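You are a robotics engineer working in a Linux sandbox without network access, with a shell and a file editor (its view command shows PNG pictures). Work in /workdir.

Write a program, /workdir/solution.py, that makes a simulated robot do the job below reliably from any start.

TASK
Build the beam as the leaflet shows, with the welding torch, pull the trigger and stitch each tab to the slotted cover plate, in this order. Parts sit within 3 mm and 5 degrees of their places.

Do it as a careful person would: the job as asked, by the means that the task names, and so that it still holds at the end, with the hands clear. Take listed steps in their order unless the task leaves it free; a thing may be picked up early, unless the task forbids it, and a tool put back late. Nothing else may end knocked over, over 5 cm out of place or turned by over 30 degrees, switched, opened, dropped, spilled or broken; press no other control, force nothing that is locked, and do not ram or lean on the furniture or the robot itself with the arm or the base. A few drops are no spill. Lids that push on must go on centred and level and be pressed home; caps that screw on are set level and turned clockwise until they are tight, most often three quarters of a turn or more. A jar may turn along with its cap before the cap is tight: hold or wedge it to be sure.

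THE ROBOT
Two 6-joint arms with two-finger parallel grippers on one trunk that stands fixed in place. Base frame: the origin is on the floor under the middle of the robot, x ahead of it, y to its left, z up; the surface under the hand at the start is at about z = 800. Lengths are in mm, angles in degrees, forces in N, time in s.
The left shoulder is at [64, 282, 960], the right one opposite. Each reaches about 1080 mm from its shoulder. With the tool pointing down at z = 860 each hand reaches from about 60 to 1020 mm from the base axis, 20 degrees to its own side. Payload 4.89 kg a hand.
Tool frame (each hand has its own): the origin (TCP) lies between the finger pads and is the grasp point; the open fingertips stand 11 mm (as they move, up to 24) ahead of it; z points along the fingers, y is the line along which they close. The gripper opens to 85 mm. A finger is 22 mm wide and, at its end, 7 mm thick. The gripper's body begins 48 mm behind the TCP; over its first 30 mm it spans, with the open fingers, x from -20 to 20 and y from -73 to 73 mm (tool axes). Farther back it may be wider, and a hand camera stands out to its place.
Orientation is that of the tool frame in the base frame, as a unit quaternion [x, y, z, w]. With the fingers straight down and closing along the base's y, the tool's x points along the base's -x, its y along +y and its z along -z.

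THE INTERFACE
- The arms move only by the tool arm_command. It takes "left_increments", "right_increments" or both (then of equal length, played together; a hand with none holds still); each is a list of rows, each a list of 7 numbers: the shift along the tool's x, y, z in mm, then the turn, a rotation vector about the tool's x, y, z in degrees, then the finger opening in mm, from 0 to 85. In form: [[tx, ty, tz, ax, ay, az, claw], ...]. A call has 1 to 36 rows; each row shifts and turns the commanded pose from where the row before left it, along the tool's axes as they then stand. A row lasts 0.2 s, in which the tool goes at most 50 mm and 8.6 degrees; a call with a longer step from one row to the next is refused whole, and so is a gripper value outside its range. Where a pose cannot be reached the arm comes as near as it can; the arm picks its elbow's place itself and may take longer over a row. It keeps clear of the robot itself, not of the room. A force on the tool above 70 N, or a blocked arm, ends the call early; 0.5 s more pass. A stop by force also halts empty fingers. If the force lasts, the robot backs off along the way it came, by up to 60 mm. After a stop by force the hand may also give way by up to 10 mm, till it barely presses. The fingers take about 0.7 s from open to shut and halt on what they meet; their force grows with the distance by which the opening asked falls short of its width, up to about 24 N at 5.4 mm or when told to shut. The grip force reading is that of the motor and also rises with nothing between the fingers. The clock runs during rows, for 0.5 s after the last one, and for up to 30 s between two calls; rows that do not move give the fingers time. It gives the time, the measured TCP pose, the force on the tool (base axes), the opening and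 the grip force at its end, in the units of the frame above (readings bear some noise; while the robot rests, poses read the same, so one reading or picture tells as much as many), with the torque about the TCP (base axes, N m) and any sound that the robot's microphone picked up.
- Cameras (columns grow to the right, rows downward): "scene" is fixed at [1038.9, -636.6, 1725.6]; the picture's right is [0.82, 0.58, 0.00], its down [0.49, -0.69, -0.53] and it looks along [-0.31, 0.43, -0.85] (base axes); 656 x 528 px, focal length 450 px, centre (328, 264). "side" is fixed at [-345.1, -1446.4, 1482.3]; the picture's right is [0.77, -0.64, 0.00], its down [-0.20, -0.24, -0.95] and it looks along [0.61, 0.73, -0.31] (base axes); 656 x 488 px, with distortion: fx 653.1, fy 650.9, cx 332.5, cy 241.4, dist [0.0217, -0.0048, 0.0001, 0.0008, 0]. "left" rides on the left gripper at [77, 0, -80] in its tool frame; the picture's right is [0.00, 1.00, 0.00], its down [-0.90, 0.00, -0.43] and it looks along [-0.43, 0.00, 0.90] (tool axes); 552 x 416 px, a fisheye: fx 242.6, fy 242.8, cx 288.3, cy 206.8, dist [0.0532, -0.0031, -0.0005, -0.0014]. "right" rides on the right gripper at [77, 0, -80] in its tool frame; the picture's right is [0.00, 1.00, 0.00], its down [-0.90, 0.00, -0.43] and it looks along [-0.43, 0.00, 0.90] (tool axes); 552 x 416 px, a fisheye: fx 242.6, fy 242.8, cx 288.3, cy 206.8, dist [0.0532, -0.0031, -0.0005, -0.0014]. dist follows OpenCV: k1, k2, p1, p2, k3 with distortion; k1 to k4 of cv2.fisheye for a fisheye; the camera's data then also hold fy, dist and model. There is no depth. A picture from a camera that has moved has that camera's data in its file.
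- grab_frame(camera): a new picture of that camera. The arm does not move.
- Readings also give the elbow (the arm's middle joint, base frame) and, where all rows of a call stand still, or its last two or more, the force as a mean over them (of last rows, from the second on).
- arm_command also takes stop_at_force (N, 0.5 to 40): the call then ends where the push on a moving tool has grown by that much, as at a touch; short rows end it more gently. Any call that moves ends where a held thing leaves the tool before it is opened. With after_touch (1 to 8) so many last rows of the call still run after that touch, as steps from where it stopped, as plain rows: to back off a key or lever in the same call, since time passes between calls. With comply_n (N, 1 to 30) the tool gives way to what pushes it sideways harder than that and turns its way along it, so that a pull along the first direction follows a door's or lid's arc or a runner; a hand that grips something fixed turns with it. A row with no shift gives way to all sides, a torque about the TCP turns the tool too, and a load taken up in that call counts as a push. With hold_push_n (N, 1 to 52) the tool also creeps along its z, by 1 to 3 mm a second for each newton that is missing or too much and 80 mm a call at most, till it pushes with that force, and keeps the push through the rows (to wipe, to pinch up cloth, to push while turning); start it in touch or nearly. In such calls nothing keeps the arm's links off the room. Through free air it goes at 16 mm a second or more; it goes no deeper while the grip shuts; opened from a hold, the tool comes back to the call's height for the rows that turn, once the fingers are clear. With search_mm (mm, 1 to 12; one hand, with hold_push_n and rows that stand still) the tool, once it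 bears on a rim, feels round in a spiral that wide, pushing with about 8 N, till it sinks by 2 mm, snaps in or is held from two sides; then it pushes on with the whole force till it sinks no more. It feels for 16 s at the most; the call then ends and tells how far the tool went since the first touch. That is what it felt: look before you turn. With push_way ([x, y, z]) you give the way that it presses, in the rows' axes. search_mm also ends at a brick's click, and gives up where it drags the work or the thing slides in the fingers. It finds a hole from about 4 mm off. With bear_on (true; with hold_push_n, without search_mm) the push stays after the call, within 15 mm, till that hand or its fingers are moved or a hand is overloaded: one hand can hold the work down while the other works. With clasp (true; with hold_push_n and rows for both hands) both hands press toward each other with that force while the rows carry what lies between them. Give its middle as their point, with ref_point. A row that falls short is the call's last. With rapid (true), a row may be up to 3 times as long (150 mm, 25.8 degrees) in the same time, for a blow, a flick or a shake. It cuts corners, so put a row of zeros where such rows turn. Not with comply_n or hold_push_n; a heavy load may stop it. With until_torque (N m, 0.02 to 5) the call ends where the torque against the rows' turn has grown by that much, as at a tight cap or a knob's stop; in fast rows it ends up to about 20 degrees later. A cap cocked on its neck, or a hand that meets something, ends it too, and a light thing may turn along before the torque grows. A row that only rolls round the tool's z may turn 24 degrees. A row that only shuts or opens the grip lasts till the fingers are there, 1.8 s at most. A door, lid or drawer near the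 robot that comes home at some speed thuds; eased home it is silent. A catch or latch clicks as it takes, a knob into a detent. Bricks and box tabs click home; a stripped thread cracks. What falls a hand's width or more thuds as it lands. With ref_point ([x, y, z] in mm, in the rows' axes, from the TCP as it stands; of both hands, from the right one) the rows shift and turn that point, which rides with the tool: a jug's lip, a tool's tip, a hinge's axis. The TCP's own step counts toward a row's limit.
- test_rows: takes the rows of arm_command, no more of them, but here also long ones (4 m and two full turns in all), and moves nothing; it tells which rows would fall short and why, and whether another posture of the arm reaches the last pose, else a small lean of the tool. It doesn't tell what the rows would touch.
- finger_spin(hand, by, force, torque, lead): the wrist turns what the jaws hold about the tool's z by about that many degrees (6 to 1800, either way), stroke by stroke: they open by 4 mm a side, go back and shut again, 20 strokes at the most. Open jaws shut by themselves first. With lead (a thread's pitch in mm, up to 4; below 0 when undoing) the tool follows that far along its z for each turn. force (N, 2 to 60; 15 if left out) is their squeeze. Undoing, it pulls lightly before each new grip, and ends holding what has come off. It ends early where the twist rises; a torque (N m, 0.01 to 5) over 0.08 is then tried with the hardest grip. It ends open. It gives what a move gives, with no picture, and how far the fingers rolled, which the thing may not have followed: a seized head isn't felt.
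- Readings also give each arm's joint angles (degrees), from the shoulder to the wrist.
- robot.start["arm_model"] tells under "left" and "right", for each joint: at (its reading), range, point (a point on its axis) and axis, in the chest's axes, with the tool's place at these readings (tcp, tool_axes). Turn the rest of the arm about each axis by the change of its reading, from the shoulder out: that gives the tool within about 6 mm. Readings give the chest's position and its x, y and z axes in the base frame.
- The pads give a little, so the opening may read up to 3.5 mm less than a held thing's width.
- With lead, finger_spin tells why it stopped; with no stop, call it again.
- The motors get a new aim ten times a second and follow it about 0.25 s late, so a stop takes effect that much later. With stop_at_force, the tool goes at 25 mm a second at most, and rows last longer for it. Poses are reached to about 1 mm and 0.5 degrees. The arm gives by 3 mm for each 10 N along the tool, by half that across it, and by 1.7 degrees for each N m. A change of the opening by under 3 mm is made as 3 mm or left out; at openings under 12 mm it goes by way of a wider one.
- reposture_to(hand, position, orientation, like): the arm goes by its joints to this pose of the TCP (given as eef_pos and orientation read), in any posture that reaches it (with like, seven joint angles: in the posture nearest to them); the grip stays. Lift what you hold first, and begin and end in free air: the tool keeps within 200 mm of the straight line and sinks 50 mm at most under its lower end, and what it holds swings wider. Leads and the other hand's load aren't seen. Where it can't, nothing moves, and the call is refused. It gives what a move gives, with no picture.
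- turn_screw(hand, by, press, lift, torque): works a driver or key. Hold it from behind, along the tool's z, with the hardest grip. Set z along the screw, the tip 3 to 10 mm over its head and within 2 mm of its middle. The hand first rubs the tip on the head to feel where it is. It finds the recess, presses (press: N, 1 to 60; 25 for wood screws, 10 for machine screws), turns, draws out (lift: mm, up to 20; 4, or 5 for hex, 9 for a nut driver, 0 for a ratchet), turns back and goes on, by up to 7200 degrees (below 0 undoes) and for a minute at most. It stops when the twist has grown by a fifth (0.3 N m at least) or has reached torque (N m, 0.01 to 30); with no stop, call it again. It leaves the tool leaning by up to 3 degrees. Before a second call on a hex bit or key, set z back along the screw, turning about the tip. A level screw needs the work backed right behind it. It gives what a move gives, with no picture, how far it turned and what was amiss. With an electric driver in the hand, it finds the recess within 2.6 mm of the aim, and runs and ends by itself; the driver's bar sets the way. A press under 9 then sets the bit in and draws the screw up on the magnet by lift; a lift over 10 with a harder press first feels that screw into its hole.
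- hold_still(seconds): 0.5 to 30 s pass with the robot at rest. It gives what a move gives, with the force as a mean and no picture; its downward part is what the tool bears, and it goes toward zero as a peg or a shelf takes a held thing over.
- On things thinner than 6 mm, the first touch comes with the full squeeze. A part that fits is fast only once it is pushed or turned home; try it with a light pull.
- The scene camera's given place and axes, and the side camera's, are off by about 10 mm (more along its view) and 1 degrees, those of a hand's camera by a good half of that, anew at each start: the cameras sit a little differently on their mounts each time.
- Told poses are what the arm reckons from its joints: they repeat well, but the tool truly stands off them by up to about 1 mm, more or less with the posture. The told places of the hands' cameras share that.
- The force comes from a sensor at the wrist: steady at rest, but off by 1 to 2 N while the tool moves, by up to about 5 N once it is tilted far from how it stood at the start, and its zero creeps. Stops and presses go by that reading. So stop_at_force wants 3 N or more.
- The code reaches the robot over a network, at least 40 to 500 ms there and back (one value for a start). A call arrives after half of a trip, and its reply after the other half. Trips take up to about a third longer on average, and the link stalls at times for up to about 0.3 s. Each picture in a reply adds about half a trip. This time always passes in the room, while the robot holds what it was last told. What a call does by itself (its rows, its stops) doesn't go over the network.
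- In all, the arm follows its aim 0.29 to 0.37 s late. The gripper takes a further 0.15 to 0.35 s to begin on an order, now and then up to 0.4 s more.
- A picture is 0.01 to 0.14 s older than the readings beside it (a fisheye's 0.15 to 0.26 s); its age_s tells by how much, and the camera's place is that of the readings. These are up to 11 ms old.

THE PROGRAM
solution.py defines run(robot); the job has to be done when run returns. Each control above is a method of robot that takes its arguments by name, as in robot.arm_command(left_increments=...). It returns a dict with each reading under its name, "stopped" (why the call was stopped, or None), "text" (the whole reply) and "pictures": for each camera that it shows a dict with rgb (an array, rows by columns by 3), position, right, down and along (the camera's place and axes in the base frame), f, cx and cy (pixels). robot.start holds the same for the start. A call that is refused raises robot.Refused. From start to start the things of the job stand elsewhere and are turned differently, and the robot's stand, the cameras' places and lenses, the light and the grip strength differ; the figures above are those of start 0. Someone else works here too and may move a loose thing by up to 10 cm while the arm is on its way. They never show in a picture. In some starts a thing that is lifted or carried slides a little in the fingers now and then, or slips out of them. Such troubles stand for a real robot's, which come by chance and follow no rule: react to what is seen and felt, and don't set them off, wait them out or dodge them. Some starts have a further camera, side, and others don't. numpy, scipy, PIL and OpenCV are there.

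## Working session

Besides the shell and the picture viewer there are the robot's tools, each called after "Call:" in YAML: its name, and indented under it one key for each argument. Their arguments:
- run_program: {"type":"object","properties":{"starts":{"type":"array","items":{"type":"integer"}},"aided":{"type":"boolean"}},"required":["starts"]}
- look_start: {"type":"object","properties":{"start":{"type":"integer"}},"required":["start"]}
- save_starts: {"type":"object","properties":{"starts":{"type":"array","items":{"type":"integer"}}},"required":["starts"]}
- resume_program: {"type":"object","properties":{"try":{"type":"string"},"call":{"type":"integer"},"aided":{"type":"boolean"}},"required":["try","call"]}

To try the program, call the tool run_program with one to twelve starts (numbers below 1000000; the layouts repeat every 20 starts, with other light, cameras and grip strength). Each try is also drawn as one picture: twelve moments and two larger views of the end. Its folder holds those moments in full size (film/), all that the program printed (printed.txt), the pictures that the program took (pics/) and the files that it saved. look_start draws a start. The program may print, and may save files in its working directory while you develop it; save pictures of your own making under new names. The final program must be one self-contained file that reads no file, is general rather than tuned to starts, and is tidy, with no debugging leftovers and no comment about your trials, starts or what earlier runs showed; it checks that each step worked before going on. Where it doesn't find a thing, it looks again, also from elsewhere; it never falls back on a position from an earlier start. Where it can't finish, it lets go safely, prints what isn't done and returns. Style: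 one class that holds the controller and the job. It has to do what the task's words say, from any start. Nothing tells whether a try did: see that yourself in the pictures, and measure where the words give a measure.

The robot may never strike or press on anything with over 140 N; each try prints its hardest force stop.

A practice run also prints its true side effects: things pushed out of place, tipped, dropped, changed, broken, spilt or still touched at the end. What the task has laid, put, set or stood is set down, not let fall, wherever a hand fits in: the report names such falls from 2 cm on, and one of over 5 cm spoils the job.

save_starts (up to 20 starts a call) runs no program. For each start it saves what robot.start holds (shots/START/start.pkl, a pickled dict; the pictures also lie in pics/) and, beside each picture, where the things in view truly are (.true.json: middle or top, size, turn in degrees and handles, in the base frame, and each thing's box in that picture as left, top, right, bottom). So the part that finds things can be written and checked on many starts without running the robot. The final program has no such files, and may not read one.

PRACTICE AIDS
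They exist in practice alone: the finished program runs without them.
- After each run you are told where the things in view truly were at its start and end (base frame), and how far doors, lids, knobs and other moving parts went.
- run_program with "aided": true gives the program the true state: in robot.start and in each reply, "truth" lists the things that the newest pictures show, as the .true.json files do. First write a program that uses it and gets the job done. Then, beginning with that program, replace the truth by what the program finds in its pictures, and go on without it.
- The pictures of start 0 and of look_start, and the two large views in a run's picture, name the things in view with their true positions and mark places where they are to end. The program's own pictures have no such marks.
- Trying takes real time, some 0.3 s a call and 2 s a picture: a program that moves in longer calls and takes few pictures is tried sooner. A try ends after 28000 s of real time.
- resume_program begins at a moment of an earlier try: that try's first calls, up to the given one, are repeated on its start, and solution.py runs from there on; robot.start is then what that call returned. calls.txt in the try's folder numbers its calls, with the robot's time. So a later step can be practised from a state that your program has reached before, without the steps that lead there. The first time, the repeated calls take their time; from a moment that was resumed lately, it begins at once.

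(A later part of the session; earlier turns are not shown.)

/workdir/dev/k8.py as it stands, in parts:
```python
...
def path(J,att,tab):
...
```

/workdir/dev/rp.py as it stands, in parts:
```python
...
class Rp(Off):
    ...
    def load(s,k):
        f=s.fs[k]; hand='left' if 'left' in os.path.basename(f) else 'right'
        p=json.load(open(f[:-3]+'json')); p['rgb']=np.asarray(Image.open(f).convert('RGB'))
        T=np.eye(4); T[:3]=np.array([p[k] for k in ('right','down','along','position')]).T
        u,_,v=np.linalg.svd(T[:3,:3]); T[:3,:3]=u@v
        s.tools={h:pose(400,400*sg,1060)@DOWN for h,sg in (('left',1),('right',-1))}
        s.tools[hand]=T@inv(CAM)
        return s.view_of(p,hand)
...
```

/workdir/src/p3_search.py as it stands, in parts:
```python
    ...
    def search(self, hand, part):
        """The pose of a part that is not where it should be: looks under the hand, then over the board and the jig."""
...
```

```bash
cd /workdir && cat dev/fin.py; python dev/fin.py 108; for d in runs/108_*; do echo $d $(ls $d/pics/*.png | wc -l) $(grep -c arm_command $d/calls.txt) $(grep -c hold_still $d/calls.txt) "$(cat $d/printed.txt | tr '\n' ' ' | cut -c1-100)"; done; cat src/p5_torch.py src/p6_weld.py src/p7_job.py src/p9_run.py
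```

```text
# bead sheet for runs of the final file: python fin.py RUN [starts]
import sys,glob,os,json,cv2,numpy as np
rows=[]
for d in sorted(glob.glob(f'/workdir/runs/{sys.argv[1]}*'), key=lambda p:int(p.split('start')[-1])):
    if len(sys.argv)>2 and d.split('start')[-1] not in sys.argv[2:]: continue
    fs=[f for f in sorted(glob.glob(d+'/pics/*.png'),key=lambda f:int(os.path.basename(f).split('_')[0])) if not os.path.basename(f).startswith('000')]
    calls=[l.split() for l in open(d+'/calls.txt') if l.strip()]
    grabs=[i for i,c in enumerate(calls) if c[-1]=='grab_frame']
    assert len(grabs)==len(fs),(len(grabs),len(fs))
    holds=[i for i,c in enumerate(calls) if c[-1]=='hold_still' and float(c[1])-float(calls[i-1][1])>3]
    tiles=[]
    for h in holds[:6]:
        k=next(n for n,g in enumerate(grabs) if g>h)
        a=cv2.imread(fs[k])[20:170,270:488]
        tiles.append(cv2.resize(a,(232,160),interpolation=cv2.INTER_CUBIC))
    while len(tiles)<5: tiles.append(np.zeros((160,232,3),np.uint8))
    e=cv2.imread(fs[-1])[100:260,370:530]
    row=np.hstack(tiles[:5]+[cv2.resize(e,(160,160))])
    cv2.putText(row,os.path.basename(d)+f' passes {len(holds)}',(5,150),0,.5,(0,255,255),1)
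    rows.append(row); print(os.path.basename(d),len(holds),open(d+'/printed.txt').read().strip()[-200:])
cv2.imwrite('/workdir/pics/a.png',np.vstack(rows))
108_start136 4 The beam is built, each tab is stitched and the torch is back in its place.
108_start137 4 The beam is built, each tab is stitched and the torch is back in its place.
108_start138 4 The beam is built, each tab is stitched and the torch is back in its place.
108_start139 4 The beam is built, each tab is stitched and the torch is back in its place.
108_start140 4 The beam is built, each tab is stitched and the torch is back in its place.
108_start141 4 The beam is built, each tab is stitched and the torch is back in its place.
108_start142 4 The beam is built, each tab is stitched and the torch is back in its place.
108_start143 4 The beam is built, each tab is stitched and the torch is back in its place.
108_start144 4 The beam is built, each tab is stitched and the torch is back in its place.
108_start145 4 The beam is built, each tab is stitched and the torch is back in its place.
108_start146 4 The beam is built, each tab is stitched and the torch is back in its place.
108_start147 4 The beam is built, each tab is stitched and the torch is back in its place.
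runs/108_start136 79 252 5 The beam is built, each tab is stitched and the torch is back in its place. 
runs/108_start137 80 262 6 The beam is built, each tab is stitched and the torch is back in its place. 
runs/108_start138 79 240 4 The beam is built, each tab is stitched and the torch is back in its place. 
runs/108_start139 86 258 5 The beam is built, each tab is stitched and the torch is back in its place. 
runs/108_start140 79 238 5 The beam is built, each tab is stitched and the torch is back in its place. 
runs/108_start141 86 278 5 The beam is built, each tab is stitched and the torch is back in its place. 
runs/108_start142 79 234 5 The beam is built, each tab is stitched and the torch is back in its place. 
runs/108_start143 79 234 4 The beam is built, each tab is stitched and the torch is back in its place. 
runs/108_start144 79 234 4 The beam is built, each tab is stitched and the torch is back in its place. 
runs/108_start145 82 305 9 The beam is built, each tab is stitched and the torch is back in its place. 
runs/108_start146 79 234 5 The beam is built, each tab is stitched and the torch is back in its place. 
runs/108_start147 93 271 5 The beam is built, each tab is stitched and the torch is back in its place. 

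    # ------------------------------------------------------------------ handling the torch

    @staticmethod
    def torch_at(point, position, yaw, pitch, roll=0.):
        """The torch with this point of it at position, turned left from the base's y, nose down and trigger down."""
        T = pose(rz=90 + yaw) @ pose(ry=pitch) @ pose(rx=-roll)
        return placed(T, position - T[:3, :3] @ point[:3, 3])

    def watch(self, views, T, pivot, changes, blur):
        """The held torch's pose, which may have moved by such changes about the pivot on it since it was at T."""
        things = [(model, inv(pivot) @ at) for model, at in TORCH]
        G = self.lock_on(views, things, T @ pivot, changes, blur, (4, 4, 4, 4, 4, 4))
        G, share = self.fit(views, things, G, (8, 8, 8, 8, 8, 8), (3, 2, 2))
        self.note('watch', parts_of(inv(T @ pivot) @ G), share)
        if share < .6:
            raise Trouble('the torch is not where the hands should have it')
        return G @ inv(pivot)

    def watch_carried(self, views, T):
        return self.watch(views, T, CARRY_GRIP, spread(x=(6, 6), z=(16, 4), ry=(18, 2), rz=(12, 1)), 2)

    def see_nozzle(self):
        """Measures the nozzle in a new view of the left camera, and returns that view."""
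        view = self.picture('left')
        nozzle = [(NOZZLE, inv(NECK) @ TIP)]
        for held, changes in ((self.in_left, spread(x=(4, 4), z=(12, 3), ry=(10, 1.25), rz=(7, 1))),
                              (inv(NECK_GRIP), spread(x=(8, 4), z=(9, 3), ry=(20, 1.25), rz=(8, 1))),
                              (self.in_left, spread(x=(8, 4), z=(36, 4), ry=(16, 2), rz=(7, 1)))):
            found = self.lock_on([view], nozzle, view.tool @ held @ NECK, changes, 1.2, (4, 2, 4, 0, 4, 4))
            found, share = self.fit([view], nozzle, found, (20, 4, 20, 0, 20, 20), (3, 2, 2, 2))
            self.note('wire', parts_of(inv(view.tool @ inv(NECK_GRIP) @ NECK) @ found), share, 'elev', np.degrees(np.arcsin(-found[2, 0])), self.last['left_force'], self.last['right_force'], self.last['left_torque'][2], self.width('left'), self.width('right'))
            if share > .72:
                self.in_left = inv(view.tool) @ found @ inv(NECK)
                view.screens.append((NOZZLE_SCREEN, found @ inv(NECK) @ TIP))
                return view
        raise Trouble('the nozzle is not where the hands should have it')

    def watch_hanging(self):
        views = [self.see_nozzle(), self.picture('right')]
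        views[0].screens.pop()
        T = self.watch(views, views[0].tool @ self.in_left, NECK, spread(rx=(24, 1), ry=(3, 1), rz=(2, .5)), 2.5)
        self.in_left = inv(views[0].tool) @ T
        return T

    def carry(self, T, goal, hands, **options):
        """Takes the torch from the pose T to goal with these hands. Returns goal."""
        change = goal @ inv(T)
        stopped = self.move({hand: change @ self.aim[hand] for hand in hands}, about=apply(T, TIP[:3, 3]),
                            **{'step': 10, 'turn': 3, **options})
        if min(self.width(hand) for hand in hands) < 10:
            raise Trouble('the torch slipped out of a hand')
        if stopped and 'stop_at_force' not in options:
            raise Trouble(f'the torch could not be carried: {stopped}')
        return goal

    def find_torch(self):
        """Looks for the torch. Once handled it may have fallen onto something, so its lean is measured too."""
        self.find('right', 'torch')
        if self.torch_home is not None:
            views = [self.look_at('right', apply(self.torch, vec(along, 0, 20)), 260, yaw, tilt, 85)
                     for along, yaw, tilt in ((0, 0, 0), (130, 0, -25), (60, 60, 0))]
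            things, flat = self.things_of('torch'), pose(*self.torch[:2, 3], TABLE_Z, rz=heading(self.torch))
            shifts = spread(x=(21, 3), y=(21, 3), rz=(6, 2))
            guesses = [self.best_of(views, things, flat @ propped(pitch, roll), shifts, 2)
                       for pitch in range(0, 17, 4) for roll in range(-40, 41, 20)]
            T, share = max((self.fit(views, things, T, (8,) * 6) for T in guesses), key=lambda fit: fit[1])
            self.note('fallen', parts_of(inv(flat) @ T), share, apply(T @ LYING, (44.5, 22.7, 0)))
            if share > .62:
                self.torch = T

    def take_torch(self):
        """Picks the torch up by its handle with the right hand. Returns its pose."""
        self.find_torch()
        for _ in range(6):
            goal = self.torch @ LYING @ CARRY_GRIP
            if not self.refresh(self.look_from('right', goal @ pose(z=-90), 65), 'torch'):
                self.find_torch()
                continue
            goal = self.torch @ LYING @ CARRY_GRIP
            self.go('right', goal @ pose(z=-35), step=20, rest=1)
            self.settle('right', goal @ pose(z=-35))
            if not self.go('right', self.shifted('right', goal), step=10, stop_at_force=8):
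                if self.grip('right', 0) > 28:
                    if self.torch_home is None:
                        self.torch_home = self.torch @ LYING
                    self.in_right = inv(self.aim['right']) @ self.torch @ LYING
                    self.rise('right', goal[2, 3] + 20, step=4)
                    if self.width('right') > 28:
                        self.rise('right', goal[2, 3] + 90, step=7)
                    if self.width('right') > 28:
                        return self.aim['right'] @ self.in_right
            self.note('torch missed', self.width('right'), self.last['stopped'])
            self.grip('right', 65)
            self.rise('right', CARRY_Z)
        raise Trouble('the torch could not be picked up')

    def hand_over(self, T):
        """Takes the torch's neck in the left hand too, and lowers its handle to where it can hang."""
        for along in range(-170, 90, 10):
            stage = self.torch_at(HERE, apply(self.jig, vec(along, -135, 115)), 12, -3)
            hanging = self.torch_at(NECK, [*apply(stage, NECK[:3, 3])[:2], 935], 12, -17)
            if self.overreach('left', hanging @ NECK_GRIP) < -8:
                break
        T = self.carry(T, stage, ['right'], rest=3)
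        views = [self.picture('right')]
        T = self.watch_carried(views, T)
        self.go('left', self.reachable('left', pose(z=60) @ T @ NECK_GRIP @ pose(20, 70, -70)), 55, step=45)
        for offset in (pose(20, 70, -70), pose(0, 0, -60)):
            views.append(self.look_from('left', T @ NECK_GRIP @ offset))
            T = self.watch_carried(views, T)
        self.go('left', self.shifted('left', T @ NECK_GRIP), step=12, rest=1, stop_at_force=8)
        if not 10 < self.grip('left', 0) < 20:
            raise Trouble('the neck of the torch was missed')
        self.in_left = inv(NECK_GRIP)
        self.carry(T, hanging, HANDS, rest=2)

    def regrip(self, grip):
        """Moves the right hand to this grip while the torch hangs from the left one. Returns the torch's pose."""
        self.grip('right', 85)
        T = self.watch_hanging()
        here = inv(T) @ self.measured('right')
        self.go('right', T @ placed(grip, (here[0, 3], grip[1, 3], max(here[2, 3], grip[2, 3]))), step=10, turn=5)
        self.go('right', T @ grip, step=10, turn=5, rest=2)
        T = self.watch_hanging()
        self.settle('right', T @ grip)
        self.in_right = inv(grip)
        if self.grip('right', 0) < 28:
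            raise Trouble('the handle of the torch was missed')
        self.note('regrip', self.width('right'), self.last['right_finger_force'], self.last['right_force'])
        return T

    def hand_back(self):
        """Takes the hanging torch's weight in the right hand and frees the left one. Returns the torch's pose."""
        if self.width('left') < 10:
            raise Trouble('the torch slipped out of the left hand')
        T = self.regrip(CARRY_GRIP)
        T = self.carry(T, self.torch_at(NECK, apply(T, NECK[:3, 3]), heading(T) - 90, -3), HANDS, rest=2)
        self.grip('left', 55)
        self.go('left', self.aim['left'] @ pose(z=apply(self.in_left, NECK[:3, 3])[2] - 65), step=15)
        views = [self.look_from('left', self.aim['left'] @ pose(20, 70, -10)), self.picture('right')]
        self.park('left')
        return self.watch_carried(views, T)

    def lay_down(self, T):
        """Sets the torch down where it lay, and takes the right hand away."""
        self.set_down('right', self.torch_home @ inv(T) @ self.aim['right'])
        self.torch = self.torch_home @ inv(LYING)

    def torch_is_back(self):
        """Whether the torch is seen lying where it was taken from."""
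        self.find('right', 'torch')
        off = parts_of(inv(self.torch_home) @ self.torch @ LYING)
        self.note('back', off)
        return np.linalg.norm(off[:3]) < 20 and abs(off[5]) < 6

    # ------------------------------------------------------------------ welding

    def tip(self):
        """Where the wire's tip is, in the jig's frame."""
        return apply(inv(self.jig) @ self.measured('left') @ self.in_left, TIP[:3, 3])

    def guide(self, points):
        """Leads the wire's tip with both hands through these points of the jig's frame, a row for each."""
        shifts = (np.array(points, float) - self.tip()) @ self.jig[:3, :3].T
        stopped = self.send({hand: [pose(*shift) @ self.aim[hand] for shift in shifts] for hand in HANDS})
        if stopped:
            raise Trouble(f'the torch could not be guided: {stopped}')

    def tip_to(self, *point):
        count = int(np.linalg.norm(point - self.tip()) / 8) + 1
        self.guide([*np.linspace(self.tip(), point, count + 1)[1:], point, point, point])

    def see_work(self):
        """Measures the nozzle and the cover plate in one view, and returns that view."""
        view = self.see_nozzle()
        T, share = self.track(view, [(COVER, self.parts[-1].place)], self.jig, False, self.beads())
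        self.note('work', parts_of(inv(self.jig) @ T)[[0, 1, 5]], share)
        if share < .55:
            raise Trouble('the beam is not where it was')
        self.jig = T
        self.note('tip', self.tip())
        slide = parts_of(inv(NECK) @ NECK_GRIP @ self.in_left @ NECK)
        if abs(slide[2]) > 14 or abs(slide[4]) > 18:
            raise Trouble('the neck of the torch slides in the fingers')
        if self.width('right') < 37:
            raise Trouble('the trigger is no longer pulled')
        return view

    def beads(self):
        return [(BEAD, self.jig @ pose(x)) for x in self.struck]

    def hover(self, x):
        """Brings the wire over the near end of the tab at x, steep enough to touch first."""
        spot = vec(x, STRIKE, COVER_TOP + 10)
        for _ in range(5):
            self.tip_to(*spot)
            T = self.see_work().tool @ self.in_left
            wire = T @ TIP
            lack = WIRE_SLOPE + np.degrees(np.arcsin(wire[2, 0]))
            if lack > 3:
                self.note('steepen', lack)
                turned = pose(0, 0, 0, *lack * unit(np.cross(vec(0, 0, 1), wire[:3, 0])))
                self.carry(T, pose(*wire[:3, 3]) @ turned @ pose(*-wire[:3, 3]) @ T, HANDS, turn=1.5)
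            elif np.linalg.norm(spot - self.tip()) < 2.5:
                return
        raise Trouble('the wire does not stay over its tab')

    def gap_shades(self, x):
        """Draws the torch back to look at the tab at x.

        Returns, for each millimetre of it, the shade of the darkest 2 mm across the slot as a share of the plate's.
        """
        across, along = np.meshgrid(np.arange(-12, 12.1, .5), np.arange(-8, 8.1))
        slot = np.abs(across[0]) <= 2.5
        for back in (24, 30, 36):
            self.tip_to(x - 2, STRIKE + back, COVER_TOP + 18)
            view = self.see_work()
            points = apply(self.jig, np.stack([x + across, along, np.full(along.shape, COVER_TOP)], -1))
            self.note('in sight', self.in_sight(view, points[:, slot].reshape(-1, 3)).mean())
            if self.in_sight(view, points[:, slot].reshape(-1, 3)).all():
                shade = self.sample(view.rgb, self.project(view, points)).mean(2)
                seam = np.sort(shade[:, slot], axis=1) / np.median(shade[np.abs(across) >= 8])
                self.note('covered', x, x in self.struck, np.sort(seam[:, :4].mean(1))[[0, 2, 8, -1]], np.sort(seam.max(1))[[0, 2, 8, -1]])
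                return np.where(seam[:, -1] > .8, seam[:, :4].mean(1), 0)
        raise Trouble('a tab does not come into sight')

    def stitch(self, x):
        """Strikes the arc with a touch and draws the wire along over the tab at x, till a bead hides its dark gap."""
        start, end, up = vec(x, STRIKE, COVER_TOP), vec(x, FINISH, COVER_TOP), vec(0, 0, 1)
        depths = [1.5, 1.5, 3., 3.]
        shades = self.gap_shades(x)
        open_gap = self.struck.setdefault(x, np.median(shades))
        while np.sum(shades < open_gap + .17) > 2:
            if not depths:
                raise Trouble('the torch lays no bead')
            depth = depths.pop(0)
            seam = np.linspace(start, end, 26) + (3.5 - depth) * up
            self.hover(x)
            self.guide([start + 6 * up, start + 3 * up, start, start - depth * up, start - depth * up, *seam[1:],
                        seam[-1], end + 8 * up, end + 16 * up])
            self.last = self.robot.hold_still(seconds=3)
            shades = self.gap_shades(x)
        self.open_tabs.remove(x)

    def stitch_tabs(self):
        """Pulls the trigger, stands the torch up over the beam, stitches the open tabs and lets it hang again."""
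        T = self.regrip(TRIGGER_GRIP)
        untwisted = self.aim['left'] @ inv(NECK_GRIP)
        T = self.carry(T, pose(*apply(T, NECK[:3, 3]) - apply(untwisted, NECK[:3, 3])) @ untwisted, ['right'])
        held, path = inv(self.aim['left']) @ T, [T]
        first, hanging = apply(T, TIP[:3, 3]), vec(heading(T) - 90, -np.degrees(np.arcsin(T[2, 0])), 0)
        try:
            for stage in (.25, .5, .75, 1):
                tip = first + stage * (apply(self.jig, vec(75, 0, COVER_TOP + 38)) - first)
                goal = self.torch_at(TIP, tip, *(hanging + stage * (WELDING - hanging)))
                path.append(self.carry(path[-1], goal, HANDS, rest=3))
                view = self.see_nozzle()
                if stage == .5 and not self.refresh(view, 'jig', self.beads()):
                    if not self.spot(view, 'jig'):
                        raise Trouble('the beam was not found')
            self.see_work()
            for x in list(self.open_tabs):
                self.stitch(x)
        finally:
            self.swing_back(held, path[:-1])

    def swing_back(self, held, path):
        """Takes the torch, held so in the left hand, back along this path to where it hangs."""
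        if self.width('left') < 10:
            raise Trouble('the torch slipped out of the left hand')
        if self.width('right') < 28:
            self.grip('right', 85)
            self.go('right', self.aim['right'] @ pose(z=-70), step=15)
        T = self.aim['left'] @ held
        for goal in [pose(z=20) @ T, *path[::-1]]:
            T = self.carry(T, goal, HANDS)

    def weld(self):
        """Stitches the tabs and puts the torch back; after a mishap the torch is set down and taken anew."""
        self.park('left')
        for _ in range(5):
            try:
                T = self.take_torch()
                if self.open_tabs:
                    self.hand_over(T)
                    try:
                        self.stitch_tabs()
                    except Trouble as trouble:
                        print(f'Stitching was broken off: {trouble}.')
                    T = self.hand_back()
                self.lay_down(T)
            except Trouble as trouble:
                print(f'The torch is set down: {trouble}.')
                self.let_go()
            if not self.open_tabs and self.torch_is_back():
                self.torch_home = None
                return
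        raise Trouble('the torch could not be worked')

    # ------------------------------------------------------------------ the job

    def set_down(self, hand, goal):
        """Takes the hand over the goal, lowers it till what it holds bears on something, and lets go."""
        self.rise(hand, goal[2, 3] + 90, step=10)
        self.go(hand, placed(goal, [*goal[:2, 3], self.aim[hand][2, 3]]), step=10, turn=3)
        self.go(hand, pose(z=55) @ goal, step=10, rest=3)
        self.go(hand, pose(z=-6) @ goal, step=4, stop_at_force=8)
        self.note('set down', parts_of(inv(goal) @ self.measured(hand)), self.last[hand + '_force'])
        self.grip(hand, min(85, self.width(hand) + 30))
        self.go(hand, self.aim[hand] @ pose(z=-50), step=10)

    def let_go(self):
        """Sets down whatever is still held, a part in its holder and the torch on the table, and parks the hands."""
        holders = [hand for hand in HANDS if self.opening[hand] == 0 and self.width(hand) > 2]
        for hand in HANDS:
            if hand not in holders[:1]:
                self.grip(hand, 85 if hand == 'right' else 55)
                if self.aim[hand][2, 3] < 1050:
                    self.go(hand, self.aim[hand] @ pose(z=-60), step=15)
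                self.park(hand)
        for hand in holders[:1]:
            goals = [self.over(self.board @ part.home, part.grip) for part in self.parts if part.state == 'loose']
            if not goals and hand == 'right':
                goals = [self.torch_home @ inv(self.in_right)]
            goals = goals or [pose(-y / 8, y) @ self.torch_home @ NECK_GRIP for y in range(0, 400, 20)]
            goal = min(goals, key=lambda goal: max(0, self.overreach(hand, pose(z=100) @ goal)))
            self.set_down(hand, self.reachable(hand, goal))
            self.park(hand)

    def work(self):
        """Does the job, or else lets go safely and prints what is not done."""
        try:
            self.build()
            self.weld()
            self.park('right')
            print('The beam is built, each tab is stitched and the torch is back in its place.')
        except (Trouble, self.robot.Refused) as trouble:
            missing = [part.name for part in self.parts if part.state != 'placed']
            undone = [f'still to be fitted: {", ".join(missing)}'] if missing else []
            undone += [f'tabs still to be stitched: {len(self.open_tabs)}'] if self.open_tabs else []
            undone += ['the torch may not be back in its place'] if self.torch_home is not None else []
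            print(f'Stopped because {trouble}; {"; ".join(undone)}.')
            try:
                self.let_go()
            except (Trouble, self.robot.Refused) as trouble:
                print(f'The hands could not be cleared: {trouble}.')


def run(robot):
    BeamJob(robot).work()
```

View /workdir/pics/a.png

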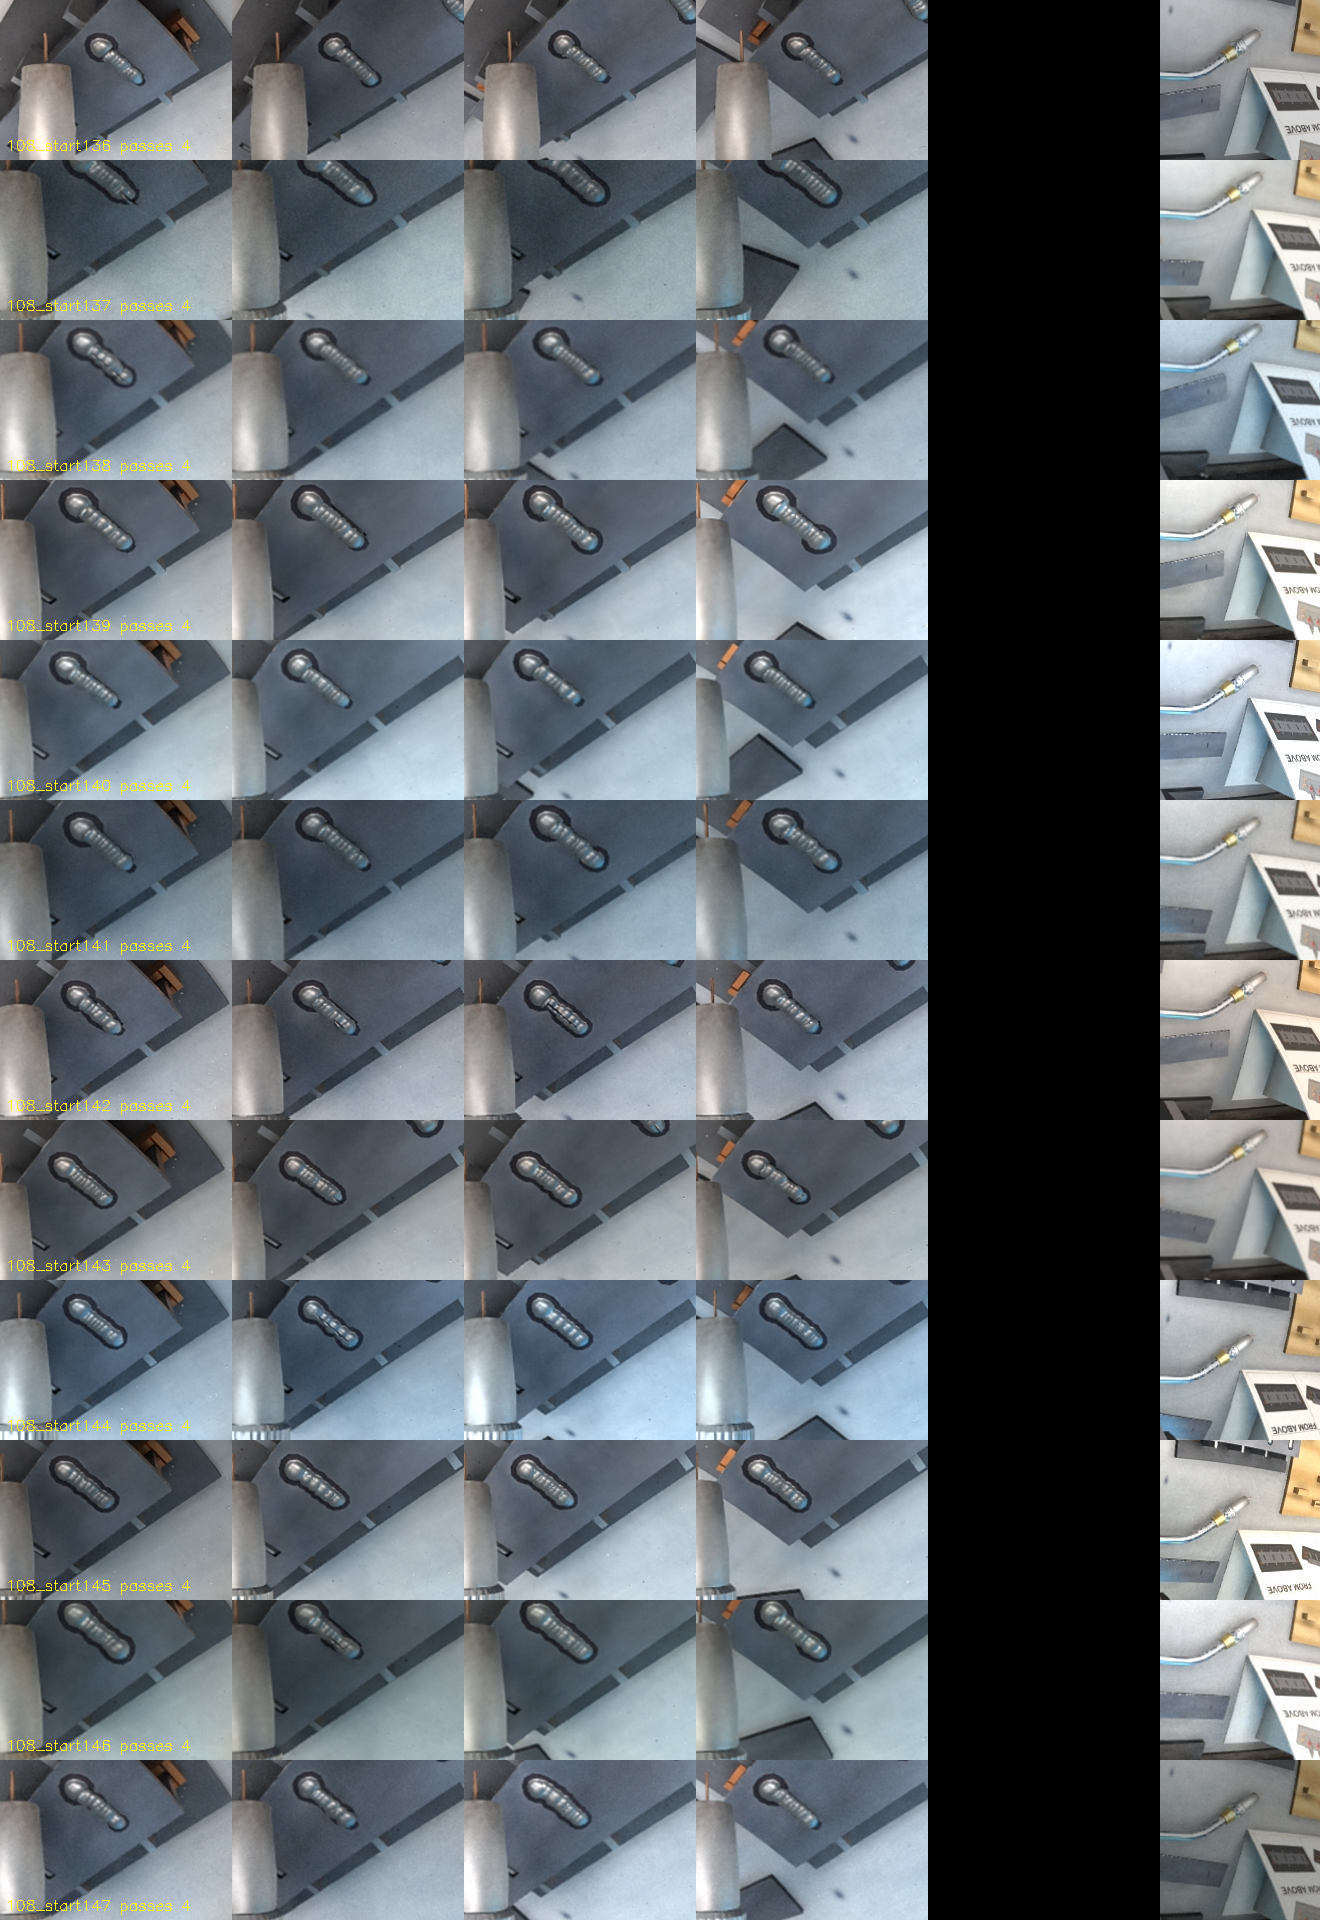

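```bash
cd /workdir && cat > dev/seq.py <<'E'
import sys,glob,os,json,numpy as np
for r in sys.argv[1:]:
    d=glob.glob(f'/workdir/runs/{r}')[0]
    calls=[l.split() for l in open(d+'/calls.txt') if l.strip()]
    grabs=[i for i,c in enumerate(calls) if c[-1]=='grab_frame']
    fs=[f for f in sorted(glob.glob(d+'/pics/*.png'),key=lambda f:int(os.path.basename(f).split('_')[0])) if not os.path.basename(f).startswith('000')]
    out=[];prev=-1
    for f,g in zip(fs,grabs):
        j=json.load(open(f[:-4]+'.json')); p=np.round(j['position']).astype(int)
        out.append(f"{os.path.basename(f)[:5]}+{g-prev-1}({p[0]},{p[1]},{p[2]})"); prev=g
    print(r,' '.join(out[14:len(out)-30]));print()
E
ls runs/108_start141/pics | head -4; python dev/seq.py 108_start143 108_start137 108_start139 108_start141 108_start145 108_start147
```

```text
000_left.json
000_left.png
000_right.json
000_right.png
108_start143 043_l+1(537,173,1004) 057_l+10(604,-57,1004) 060_l+1(605,-57,961) 071_l+8(570,-56,1005) 073_l+1(538,213,1005) 087_l+10(566,-56,1005) 090_l+1(565,-56,961) 100_l+8(530,-56,1004) 103_l+1(499,215,1004) 116_l+10(508,-207,1005) 118_l+1(508,-208,988) 128_l+8(508,-244,1005) 131_l+1(554,216,1004) 143_l+10(508,-158,1005) 146_l+1(508,-158,988) 156_l+8(509,-194,1005) 158_l+1(606,216,1005) 171_l+10(508,-109,1004) 173_l+1(508,-108,987) 183_l+8(508,-144,1004) 185_l+1(661,215,1005) 197_l+10(508,-59,1004) 199_l+1(508,-60,987) 209_l+8(508,-95,1005) 212_l+1(539,7,1005) 225_l+11(585,-58,1004) 227_l+1(585,-57,959) 237_l+8(550,-57,1005) 241_r+3(662,-349,1180) 244_r+1(782,-386,1010) 256_r+10(711,-256,1023)

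108_start137 043_l+1(536,270,1004) 057_l+10(604,40,1004) 060_l+1(603,40,962) 102_l+34(569,40,1004) 104_l+1(538,311,1005) 118_l+10(565,39,1004) 120_l+1(564,39,961) 130_l+8(530,38,1005) 132_l+1(498,313,1005) 145_l+10(505,-114,1004) 147_l+1(506,-113,987) 158_l+8(507,-148,1004) 160_l+1(553,312,1005) 173_l+10(506,-63,1004) 175_l+1(505,-64,986) 185_l+8(507,-98,1004) 187_l+1(606,312,1005) 199_l+10(507,-12,1004) 201_l+1(506,-14,987) 211_l+8(507,-48,1004) 214_l+1(661,312,1004) 226_l+10(507,37,1003) 228_l+1(506,38,987) 238_l+8(507,2,1003) 240_l+1(537,105,1003) 254_l+12(586,39,1003) 256_l+1(584,39,958) 266_l+8(549,39,1004) 271_r+4(663,-349,1181) 274_r+1(784,-288,1009) 285_r+10(712,-169,1023) 289_l+2(643,96,1116)

108_start139 043_l+1(540,224,1005) 057_l+10(606,-7,1004) 060_l+1(606,-7,962) 071_l+8(571,-7,1005) 073_l+1(539,263,1005) 088_l+10(566,-7,1004) 090_l+1(566,-6,962) 108_l+14(531,-7,1006) 110_l+1(500,265,1005) 123_l+10(509,-158,1004) 125_l+1(509,-159,988) 136_l+8(509,-193,1004) 138_l+1(554,265,1005) 151_l+10(510,-108,1004) 153_l+1(509,-110,988) 163_l+8(509,-144,1003) 165_l+1(609,265,1004) 178_l+10(508,-58,1003) 180_l+1(509,-61,987) 190_l+8(509,-94,1003) 192_l+1(663,266,1003) 207_l+12(599,171,1027) 209_l+1(634,263,1026) 211_l+1(730,281,1026) 214_l+1(749,252,1000) 216_l+1(676,268,999) 218_l+1(620,216,999) 220_l+1(630,142,999) 232_l+10(510,-10,1003) 234_l+1(510,-10,988) 244_l+8(509,-44,1004) 246_l+1(540,57,1004) 259_l+11(586,-8,1004) 261_l+1(586,-8,960) 271_l+8(552,-8,1003) 276_r+4(663,-349,1178) 279_r+1(783,-336,1009) 290_r+10(712,-216,1022)

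108_start141 043_l+1(537,220,1004) 057_l+10(606,-10,1005) 059_l+1(605,-11,962) 071_l+8(570,-10,1004) 073_l+1(537,260,1004) 087_l+10(563,-10,1005) 089_l+1(564,-10,962) 130_l+34(529,-9,1004) 133_l+2(499,262,1002) 146_l+10(509,-164,1006) 148_l+1(509,-164,988) 158_l+8(510,-199,1006) 161_l+1(552,261,1005) 173_l+10(508,-113,1005) 175_l+1(508,-114,988) 185_l+8(509,-148,1005) 188_l+1(608,263,1003) 200_l+10(510,-64,1005) 202_l+1(508,-65,988) 212_l+8(509,-99,1005) 214_l+1(661,262,1003) 229_l+12(598,169,1027) 231_l+1(632,261,1027) 233_l+1(730,279,1026) 236_l+1(748,248,1000) 238_l+1(675,264,999) 240_l+1(619,213,999) 242_l+1(628,139,999) 254_l+10(509,-14,1005) 256_l+1(508,-16,986) 266_l+8(509,-49,1005) 268_l+1(538,54,1005) 281_l+11(585,-12,1004) 283_l+1(584,-12,964) 293_l+8(550,-12,1005) 297_r+3(664,-350,1180) 299_r+1(784,-338,1009) 311_r+10(712,-218,1023)

108_start145 044_r+2(637,122,1006) 059_r+10(704,-106,1005) 061_r+1(705,-106,962) 103_r+34(671,-109,1008) 109_l+4(643,162,1004) 122_l+10(668,-108,1005) 124_l+1(668,-107,961) 155_l+26(630,-107,1004) 161_r+4(600,163,1010) 173_r+10(608,-258,1005) 175_r+1(610,-260,990) 185_r+8(608,-294,1006) 188_r+1(654,165,1005) 200_r+10(609,-210,1006) 202_r+1(610,-209,988) 212_r+8(608,-244,1005) 224_r+10(608,-210,1005) 226_r+1(609,-209,989) 236_r+8(609,-244,1006) 240_l+3(710,165,1006) 252_l+10(612,-160,1006) 254_l+1(610,-162,987) 265_l+9(611,-194,1006) 267_l+1(762,165,1005) 279_l+10(610,-110,1005) 281_l+1(611,-110,988) 291_l+8(610,-146,1004) 296_r+4(638,-42,1007) 309_r+11(685,-107,1005) 311_r+1(685,-106,961) 321_r+8(652,-108,1005) 324_r+2(663,-349,1180) 327_r+1(884,-437,1009) 338_r+10(814,-124,1024)

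108_start147 043_l+1(585,171,1005) 057_l+10(653,-59,1004) 059_l+1(653,-59,962) 071_l+8(618,-58,1005) 073_l+1(586,211,1005) 087_l+10(611,-58,1005) 089_l+1(613,-58,962) 100_l+8(578,-59,1005) 102_l+1(547,213,1005) 115_l+10(555,-212,1004) 118_l+1(554,-212,987) 128_l+8(555,-243,1004) 131_l+1(600,214,1005) 147_l+13(538,119,1027) 149_l+1(572,211,1027) 151_l+1(670,229,1027) 154_l+1(688,199,1000) 156_l+1(615,215,1000) 158_l+1(559,164,1000) 160_l+1(569,89,1000) 173_l+10(557,-161,1005) 175_l+1(557,-161,988) 185_l+8(556,-196,1004) 187_l+1(654,213,1004) 199_l+10(556,-110,1004) 201_l+1(556,-111,987) 211_l+8(556,-146,1003) 213_l+1(709,213,1004) 228_l+13(647,119,1026) 230_l+1(679,213,1027) 233_l+1(777,230,1028) 236_l+1(796,199,1002) 238_l+1(722,214,1002) 240_l+1(667,164,1001) 242_l+1(677,89,1001) 254_l+10(556,-60,1004) 256_l+1(555,-62,988) 266_l+8(556,-95,1004) 268_l+1(585,6,1004) 281_l+11(632,-58,1004) 283_l+1(633,-59,959) 292_l+8(597,-58,1004) 297_r+3(663,-350,1180) 299_r+1(834,-388,1008) 311_r+10(762,-196,1023)
```

```bash
cd /workdir && python - <<'E'
import glob,re
n=0;m=0
for f in sorted(glob.glob('runs/0[6-9]*/log.txt')):
    L=[l for l in open(f) if re.search(r'locate|insert|seated|refresh jig',l)]
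    cur=None;blocks=[]
    for l in L:
        if ' locate ' in l: cur=[l]; blocks.append(cur)
        elif cur is not None: cur.append(l)
    for b in blocks:
        if 'locate rail' in b[0]:
            n+=1
            ins=[l for l in b if ' insert ' in l]
            if len(ins)>1:
                m+=1
                ref=[l for l in b if 'refresh jig' in l]
                print(f[5:-8],[ (re.search(r'insert (\(.*?\)) (\S+)',l).groups()) for l in ins], ins[0].split(')',1)[1].strip()[:80],'|',ref[-1].split('jig')[1].strip() if ref else '')
print(n,m)
E
```

```text
Traceback (most recent call last):
  File "<stdin>", line 16, in <module>
AttributeError: 'NoneType' object has no attribute 'groups'
```

```bash
cd /workdir && python - <<'E'
import glob,re
n=0;m=0
for f in sorted(glob.glob('runs/0[6-9]*/log.txt')):
    L=[l for l in open(f) if re.search(r's (locate|insert|seated|refresh jig|in hand)',l)]
    cur=None;blocks=[]
    for l in L:
        if ' locate ' in l: cur=[l]; blocks.append(cur)
        elif cur is not None: cur.append(l)
    for b in blocks:
        if 'locate rail' in b[0]:
            n+=1
            ins=[l for l in b if 's insert (' in l]
            if len(ins)>1:
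                m+=1
                ref=[l for l in b if 'refresh jig' in l]
                print(f[5:-8],[ re.search(r'insert (\(.*?\)) (\S+)',l).group(2) for l in ins][:7], ins[0].split('[',1)[1].strip()[:60],'|',ref[-1].split('jig')[1].strip() if ref else '')
print(n,m)
E
```

```text
064_start31 ['10.0', '6.4', '6.7', '0.0'] -0.3    0.15 -10.03   0.12   0.19   0.12] [0.2, 0.5, -2.3] | [ 0.05 -0.02 -0.1 ] 0.86
064_start34 ['6.2', '6.1', '8.0', '6.2', '6.6'] -0.09 -0.14 -6.22 -0.08 -0.1   0.21] [-0.1, -0.5, -1.6] | [-2.16 -0.41 -0.13] 0.88
064_start35 ['6.5', '7.0', '0.1'] -0.79  0.25 -6.52  0.1  -0.04  0.18] [-0.3, -0.3, -1.4] | [ 0.23  0.04 -0.03] 0.91
064_start36 ['6.8', '6.3', '7.0', '-0.1'] 0.68  0.18 -6.83  0.22 -0.14  0.04] [0.3, 0.2, -1.9] | [-0.22  0.27 -0.1 ] 0.89
064_start37 ['6.5', '5.8', '6.6', '-0.2'] 1.12  0.14 -6.5   0.06 -0.61  0.06] [0.2, 1.7, -0.7] | [-0.02 -0.01 -0.01] 0.9
064_start38 ['6.3', '6.3', '6.8', '-0.1'] 0.94  0.14 -6.33 -0.14 -0.07 -0.01] [0.0, 0.5, -2.3] | [ 0.25 -0.08 -0.04] 0.91
067_start41 ['5.7', '6.1', '5.8', '6.2', '0.8'] -1.26  0.09 -5.72  0.    0.24  0.19] [0.2, -2.5, 0.3] | [-0.96  0.09 -0.02] 0.89
067_start41 ['6.8', '-0.2'] 0.6  -0.08 -6.82  0.12 -0.22  0.07] [0.9, 2.5, -0.7] | [ 0.39  0.16 -0.02] 0.84
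068_start40 ['10.0', '8.6', '4.2', '4.0', '3.9'] -0.62  -0.24 -10.     0.08  -0.07  -0.02] [1.1, -0.2, -2.5] | [-0.46  0.06  0.  ] 0.87
068_start40 ['5.3', '5.7', '5.3', '5.4', '5.4'] 0.32  0.87 -5.34  0.15 -0.35  0.05] [0.4, -0.1, -1.4] | [-0.15  0.43  0.05] 0.92
068_start42 ['9.5', '-0.5'] -0.08  0.5  -9.51  0.11 -0.27  0.01] [-0.4, 0.5, -2.8] | [ 0.33 -0.04 -0.06] 0.91
068_start42 ['15.3', '12.4', '12.3', '12.3', '12.5', '12.6', '5.6'] -0.73  -0.08 -15.32  -0.14   0.5   -0.11] [-0.2, 0.2, -2.6] | [-0.24  0.29 -0.01] 0.92
069_start45 ['5.3', '5.3', '5.5', '5.5', '5.3'] 0.08  0.18 -5.35 -0.    0.28  0.22] [0.3, -0.4, -1.0] | [-0.9   0.05 -0.05] 0.87
069_start45 ['14.2', '12.1', '9.0', '8.6', '9.3', '6.2', '6.2'] -0.62  -0.17 -14.21   0.18  -0.28   0.22] [1.0, -0.2, -2.1] | [ 0.4   0.08 -0.1 ] 0.92
069_start46 ['6.6', '-0.5'] 1.06 -0.28 -6.63 -0.31 -0.19 -0.08] [1.2, 2.5, 0.1] | [ 0.18  0.18 -0.09] 0.9
071_start53 ['4.5', '5.0', '4.5', '4.8', '4.7'] 0.37 -0.58 -4.52 -0.   -0.03 -0.01] [-0.3, 0.3, -2.8] | [ 0.05 -0.01 -0.01] 0.88
071_start54 ['7.0', '7.1', '6.9', '7.4', '0.0'] -0.18 -0.01 -7.02 -0.07 -0.03  0.05] [0.1, -2.4, -0.8] | [-0.09  0.05 -0.01] 0.9
071_start55 ['7.5', '7.5', '7.7', '8.0', '7.7'] -0.33 -0.19 -7.53  0.02 -0.05 -0.2 ] [0.5, -0.4, -1.3] | [0.06 0.13 0.04] 0.89
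071_start55 ['7.0', '6.1', '6.8', '-0.1'] 0.92  0.5  -7.04  0.01 -0.23  0.04] [-0.2, -1.0, -1.7] | [0.18 0.05 0.01] 0.86
071_start58 ['4.7', '4.4', '5.1', '4.5', '4.7'] -0.07  0.57 -4.72  0.23 -0.05  0.09] [-1.2, 0.0, -1.9] | [-1.35 -0.11 -0.13] 0.86
071_start59 ['12.5', '12.5', '14.3', '-0.3'] -0.14  -0.29 -12.52  -0.4    0.12   0.03] [0.2, 1.2, -1.9] | [ 0.14 -0.17  0.01] 0.86
073_start70 ['6.9', '6.6', '6.9', '-0.1'] 0.82 -0.11 -6.91 -0.27  0.31  0.04] [0.3, 2.0, -1.1] | [ 0.37  0.26 -0.08] 0.88
074_start72 ['3.9', '4.0', '4.1', '4.1', '4.0'] 0.49  0.09 -3.91 -0.05  0.22 -0.31] [-0.6, -0.1, -1.4] | [-0.61  0.12  0.03] 0.91
074_start75 ['11.6', '-0.3'] -0.21   0.21 -11.62  -0.05  -0.33   0.04] [0.2, 0.0, -2.6] | [ 0.13 -0.31  0.06] 0.87
074_start75 ['12.7', '7.9', '6.9', '-0.3'] -0.39   0.11 -12.73  -0.16  -0.01   0.01] [0.0, 0.0, -2.6] | [ 0.27 -0.35  0.15] 0.93
074_start79 ['3.1', '2.9', '3.8', '3.2', '3.4'] -0.07  0.64 -3.13  0.35  0.05  0.04] [0.3, -0.5, -1.5] | [-2.36 -0.12  0.1 ] 0.92
074_start82 ['16.3', '12.2', '12.6', '12.6', '12.5', '5.4', '5.7'] 0.54   0.2  -16.32  -0.01  -0.32  -0.32] [-0.5, 0.6, -2.8] | [-1.87 -0.05  0.15] 0.88
075_start83 ['3.0', '2.9', '3.9', '3.6', '3.3'] -0.45  0.33 -3.02  0.03  0.05 -0.09] [-0.3, 0.3, -1.7] | [-1.51  0.05 -0.1 ] 0.91
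075_start83 ['9.3', '-0.3'] 0.04 -0.13 -9.32 -0.31 -0.51  0.11] [-0.5, -0.1, -1.5] | [0.02 0.1  0.  ] 0.87
075_start84 ['2.8', '2.9', '2.9', '2.8', '2.8'] 0.48  0.08 -2.83 -0.05  0.09 -0.02] [-0.2, 0.0, -0.9] | [-0.96  0.06  0.04] 0.81
083_start1 ['6.5', '7.0', '6.3', '6.8', '0.1'] -1.25  0.25 -6.54 -0.17  0.23  0.21] [-0.1, 0.2, -1.1] | [-0.21 -0.18 -0.04] 0.87
083_start2 ['9.4', '-0.5'] -0.02  0.38 -9.41  0.13 -0.42  0.01] [0.5, 0.5, -2.2] | [-0.   -0.07 -0.03] 0.88
091_start55 ['5.2', '5.2', '5.3', '5.1', '5.3'] 0.26  0.24 -5.23  0.19  0.13  0.12] [0.1, -0.6, -0.2] | [-0.24  0.34  0.08] 0.91
091_start72 ['4.1', '4.0', '4.4', '4.3', '4.2'] 0.07  0.35 -4.13 -0.    0.27 -0.02] [-0.6, 0.2, -1.4] | [-0.52 -0.07  0.08] 0.93
091_start74 ['8.1', '6.7', '-0.2', '12.7', '10.2', '10.2', '9.4'] -0.07  0.21 -8.12 -0.12  0.55 -0.09] [0.6, 0.0, -2.2] | [ 0.11 -0.11 -0.04] 0.89
091_start75 ['6.4', '7.1', '6.6', '6.9', '6.9', '1.0'] 0.72 -0.16 -6.43  0.21 -0.51  0.06] [-0.6, 1.0, -0.5] | [ 0.17 -0.46  0.13] 0.89
091_start77 ['5.3', '5.4', '5.5', '6.0', '5.4'] 0.11  0.08 -5.31 -0.27  0.08 -0.34] [0.6, 0.0, -2.7] | [ 0.15 -0.25  0.33] 0.92
091_start85 ['12.9', '0.0'] -0.11   0.6  -12.91   0.24  -0.17   0.15] [0.4, 0.1, -2.4] | [0.41 0.09 0.04] 0.92
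094_start112 ['3.5', '3.4', '3.3', '3.4', '3.3'] 0.13  0.07 -3.54 -0.03 -0.09  0.05] [0.3, -0.8, -1.8] | [-0.13  0.23 -0.03] 0.9
096_start100 ['10.4', '3.4', '3.5', '3.4', '3.6'] 1.22  -0.1  -10.36  -0.41   0.19  -0.03] [-0.4, 3.4, 0.4] | [-1.72  0.05  0.07] 0.91
096_start101 ['6.7', '6.5', '6.8', '-0.2'] 0.5   0.43 -6.7   0.   -0.19 -0.02] [-0.7, 2.0, -1.4] | [0.17 0.18 0.02] 0.88
096_start102 ['6.2', '-0.4'] 1.    0.37 -6.21  0.03 -0.25 -0.13] [-0.1, 2.7, -1.0] | [-0.05  0.11 -0.02] 0.89
096_start104 ['6.2', '6.1', '6.0', '6.2', '5.8'] -0.05  0.17 -6.21 -0.16  0.44 -0.14] [0.4, -0.5, 0.5] | [-0.88  0.09  0.  ] 0.88
096_start104 ['5.3', '5.7', '5.2', '5.8', '0.5'] -1.71  0.23 -5.32 -0.19  0.63  0.04] [0.4, -3.9, 0.1] | [-0.08  0.09  0.03] 0.88
096_start106 ['3.8', '4.0', '3.7', '3.6', '4.1'] -0.47 -0.26 -3.81 -0.11 -0.17 -0.02] [-0.9, -0.1, -1.7] | [-0.3  -0.08 -0.02] 0.91
149 45
```

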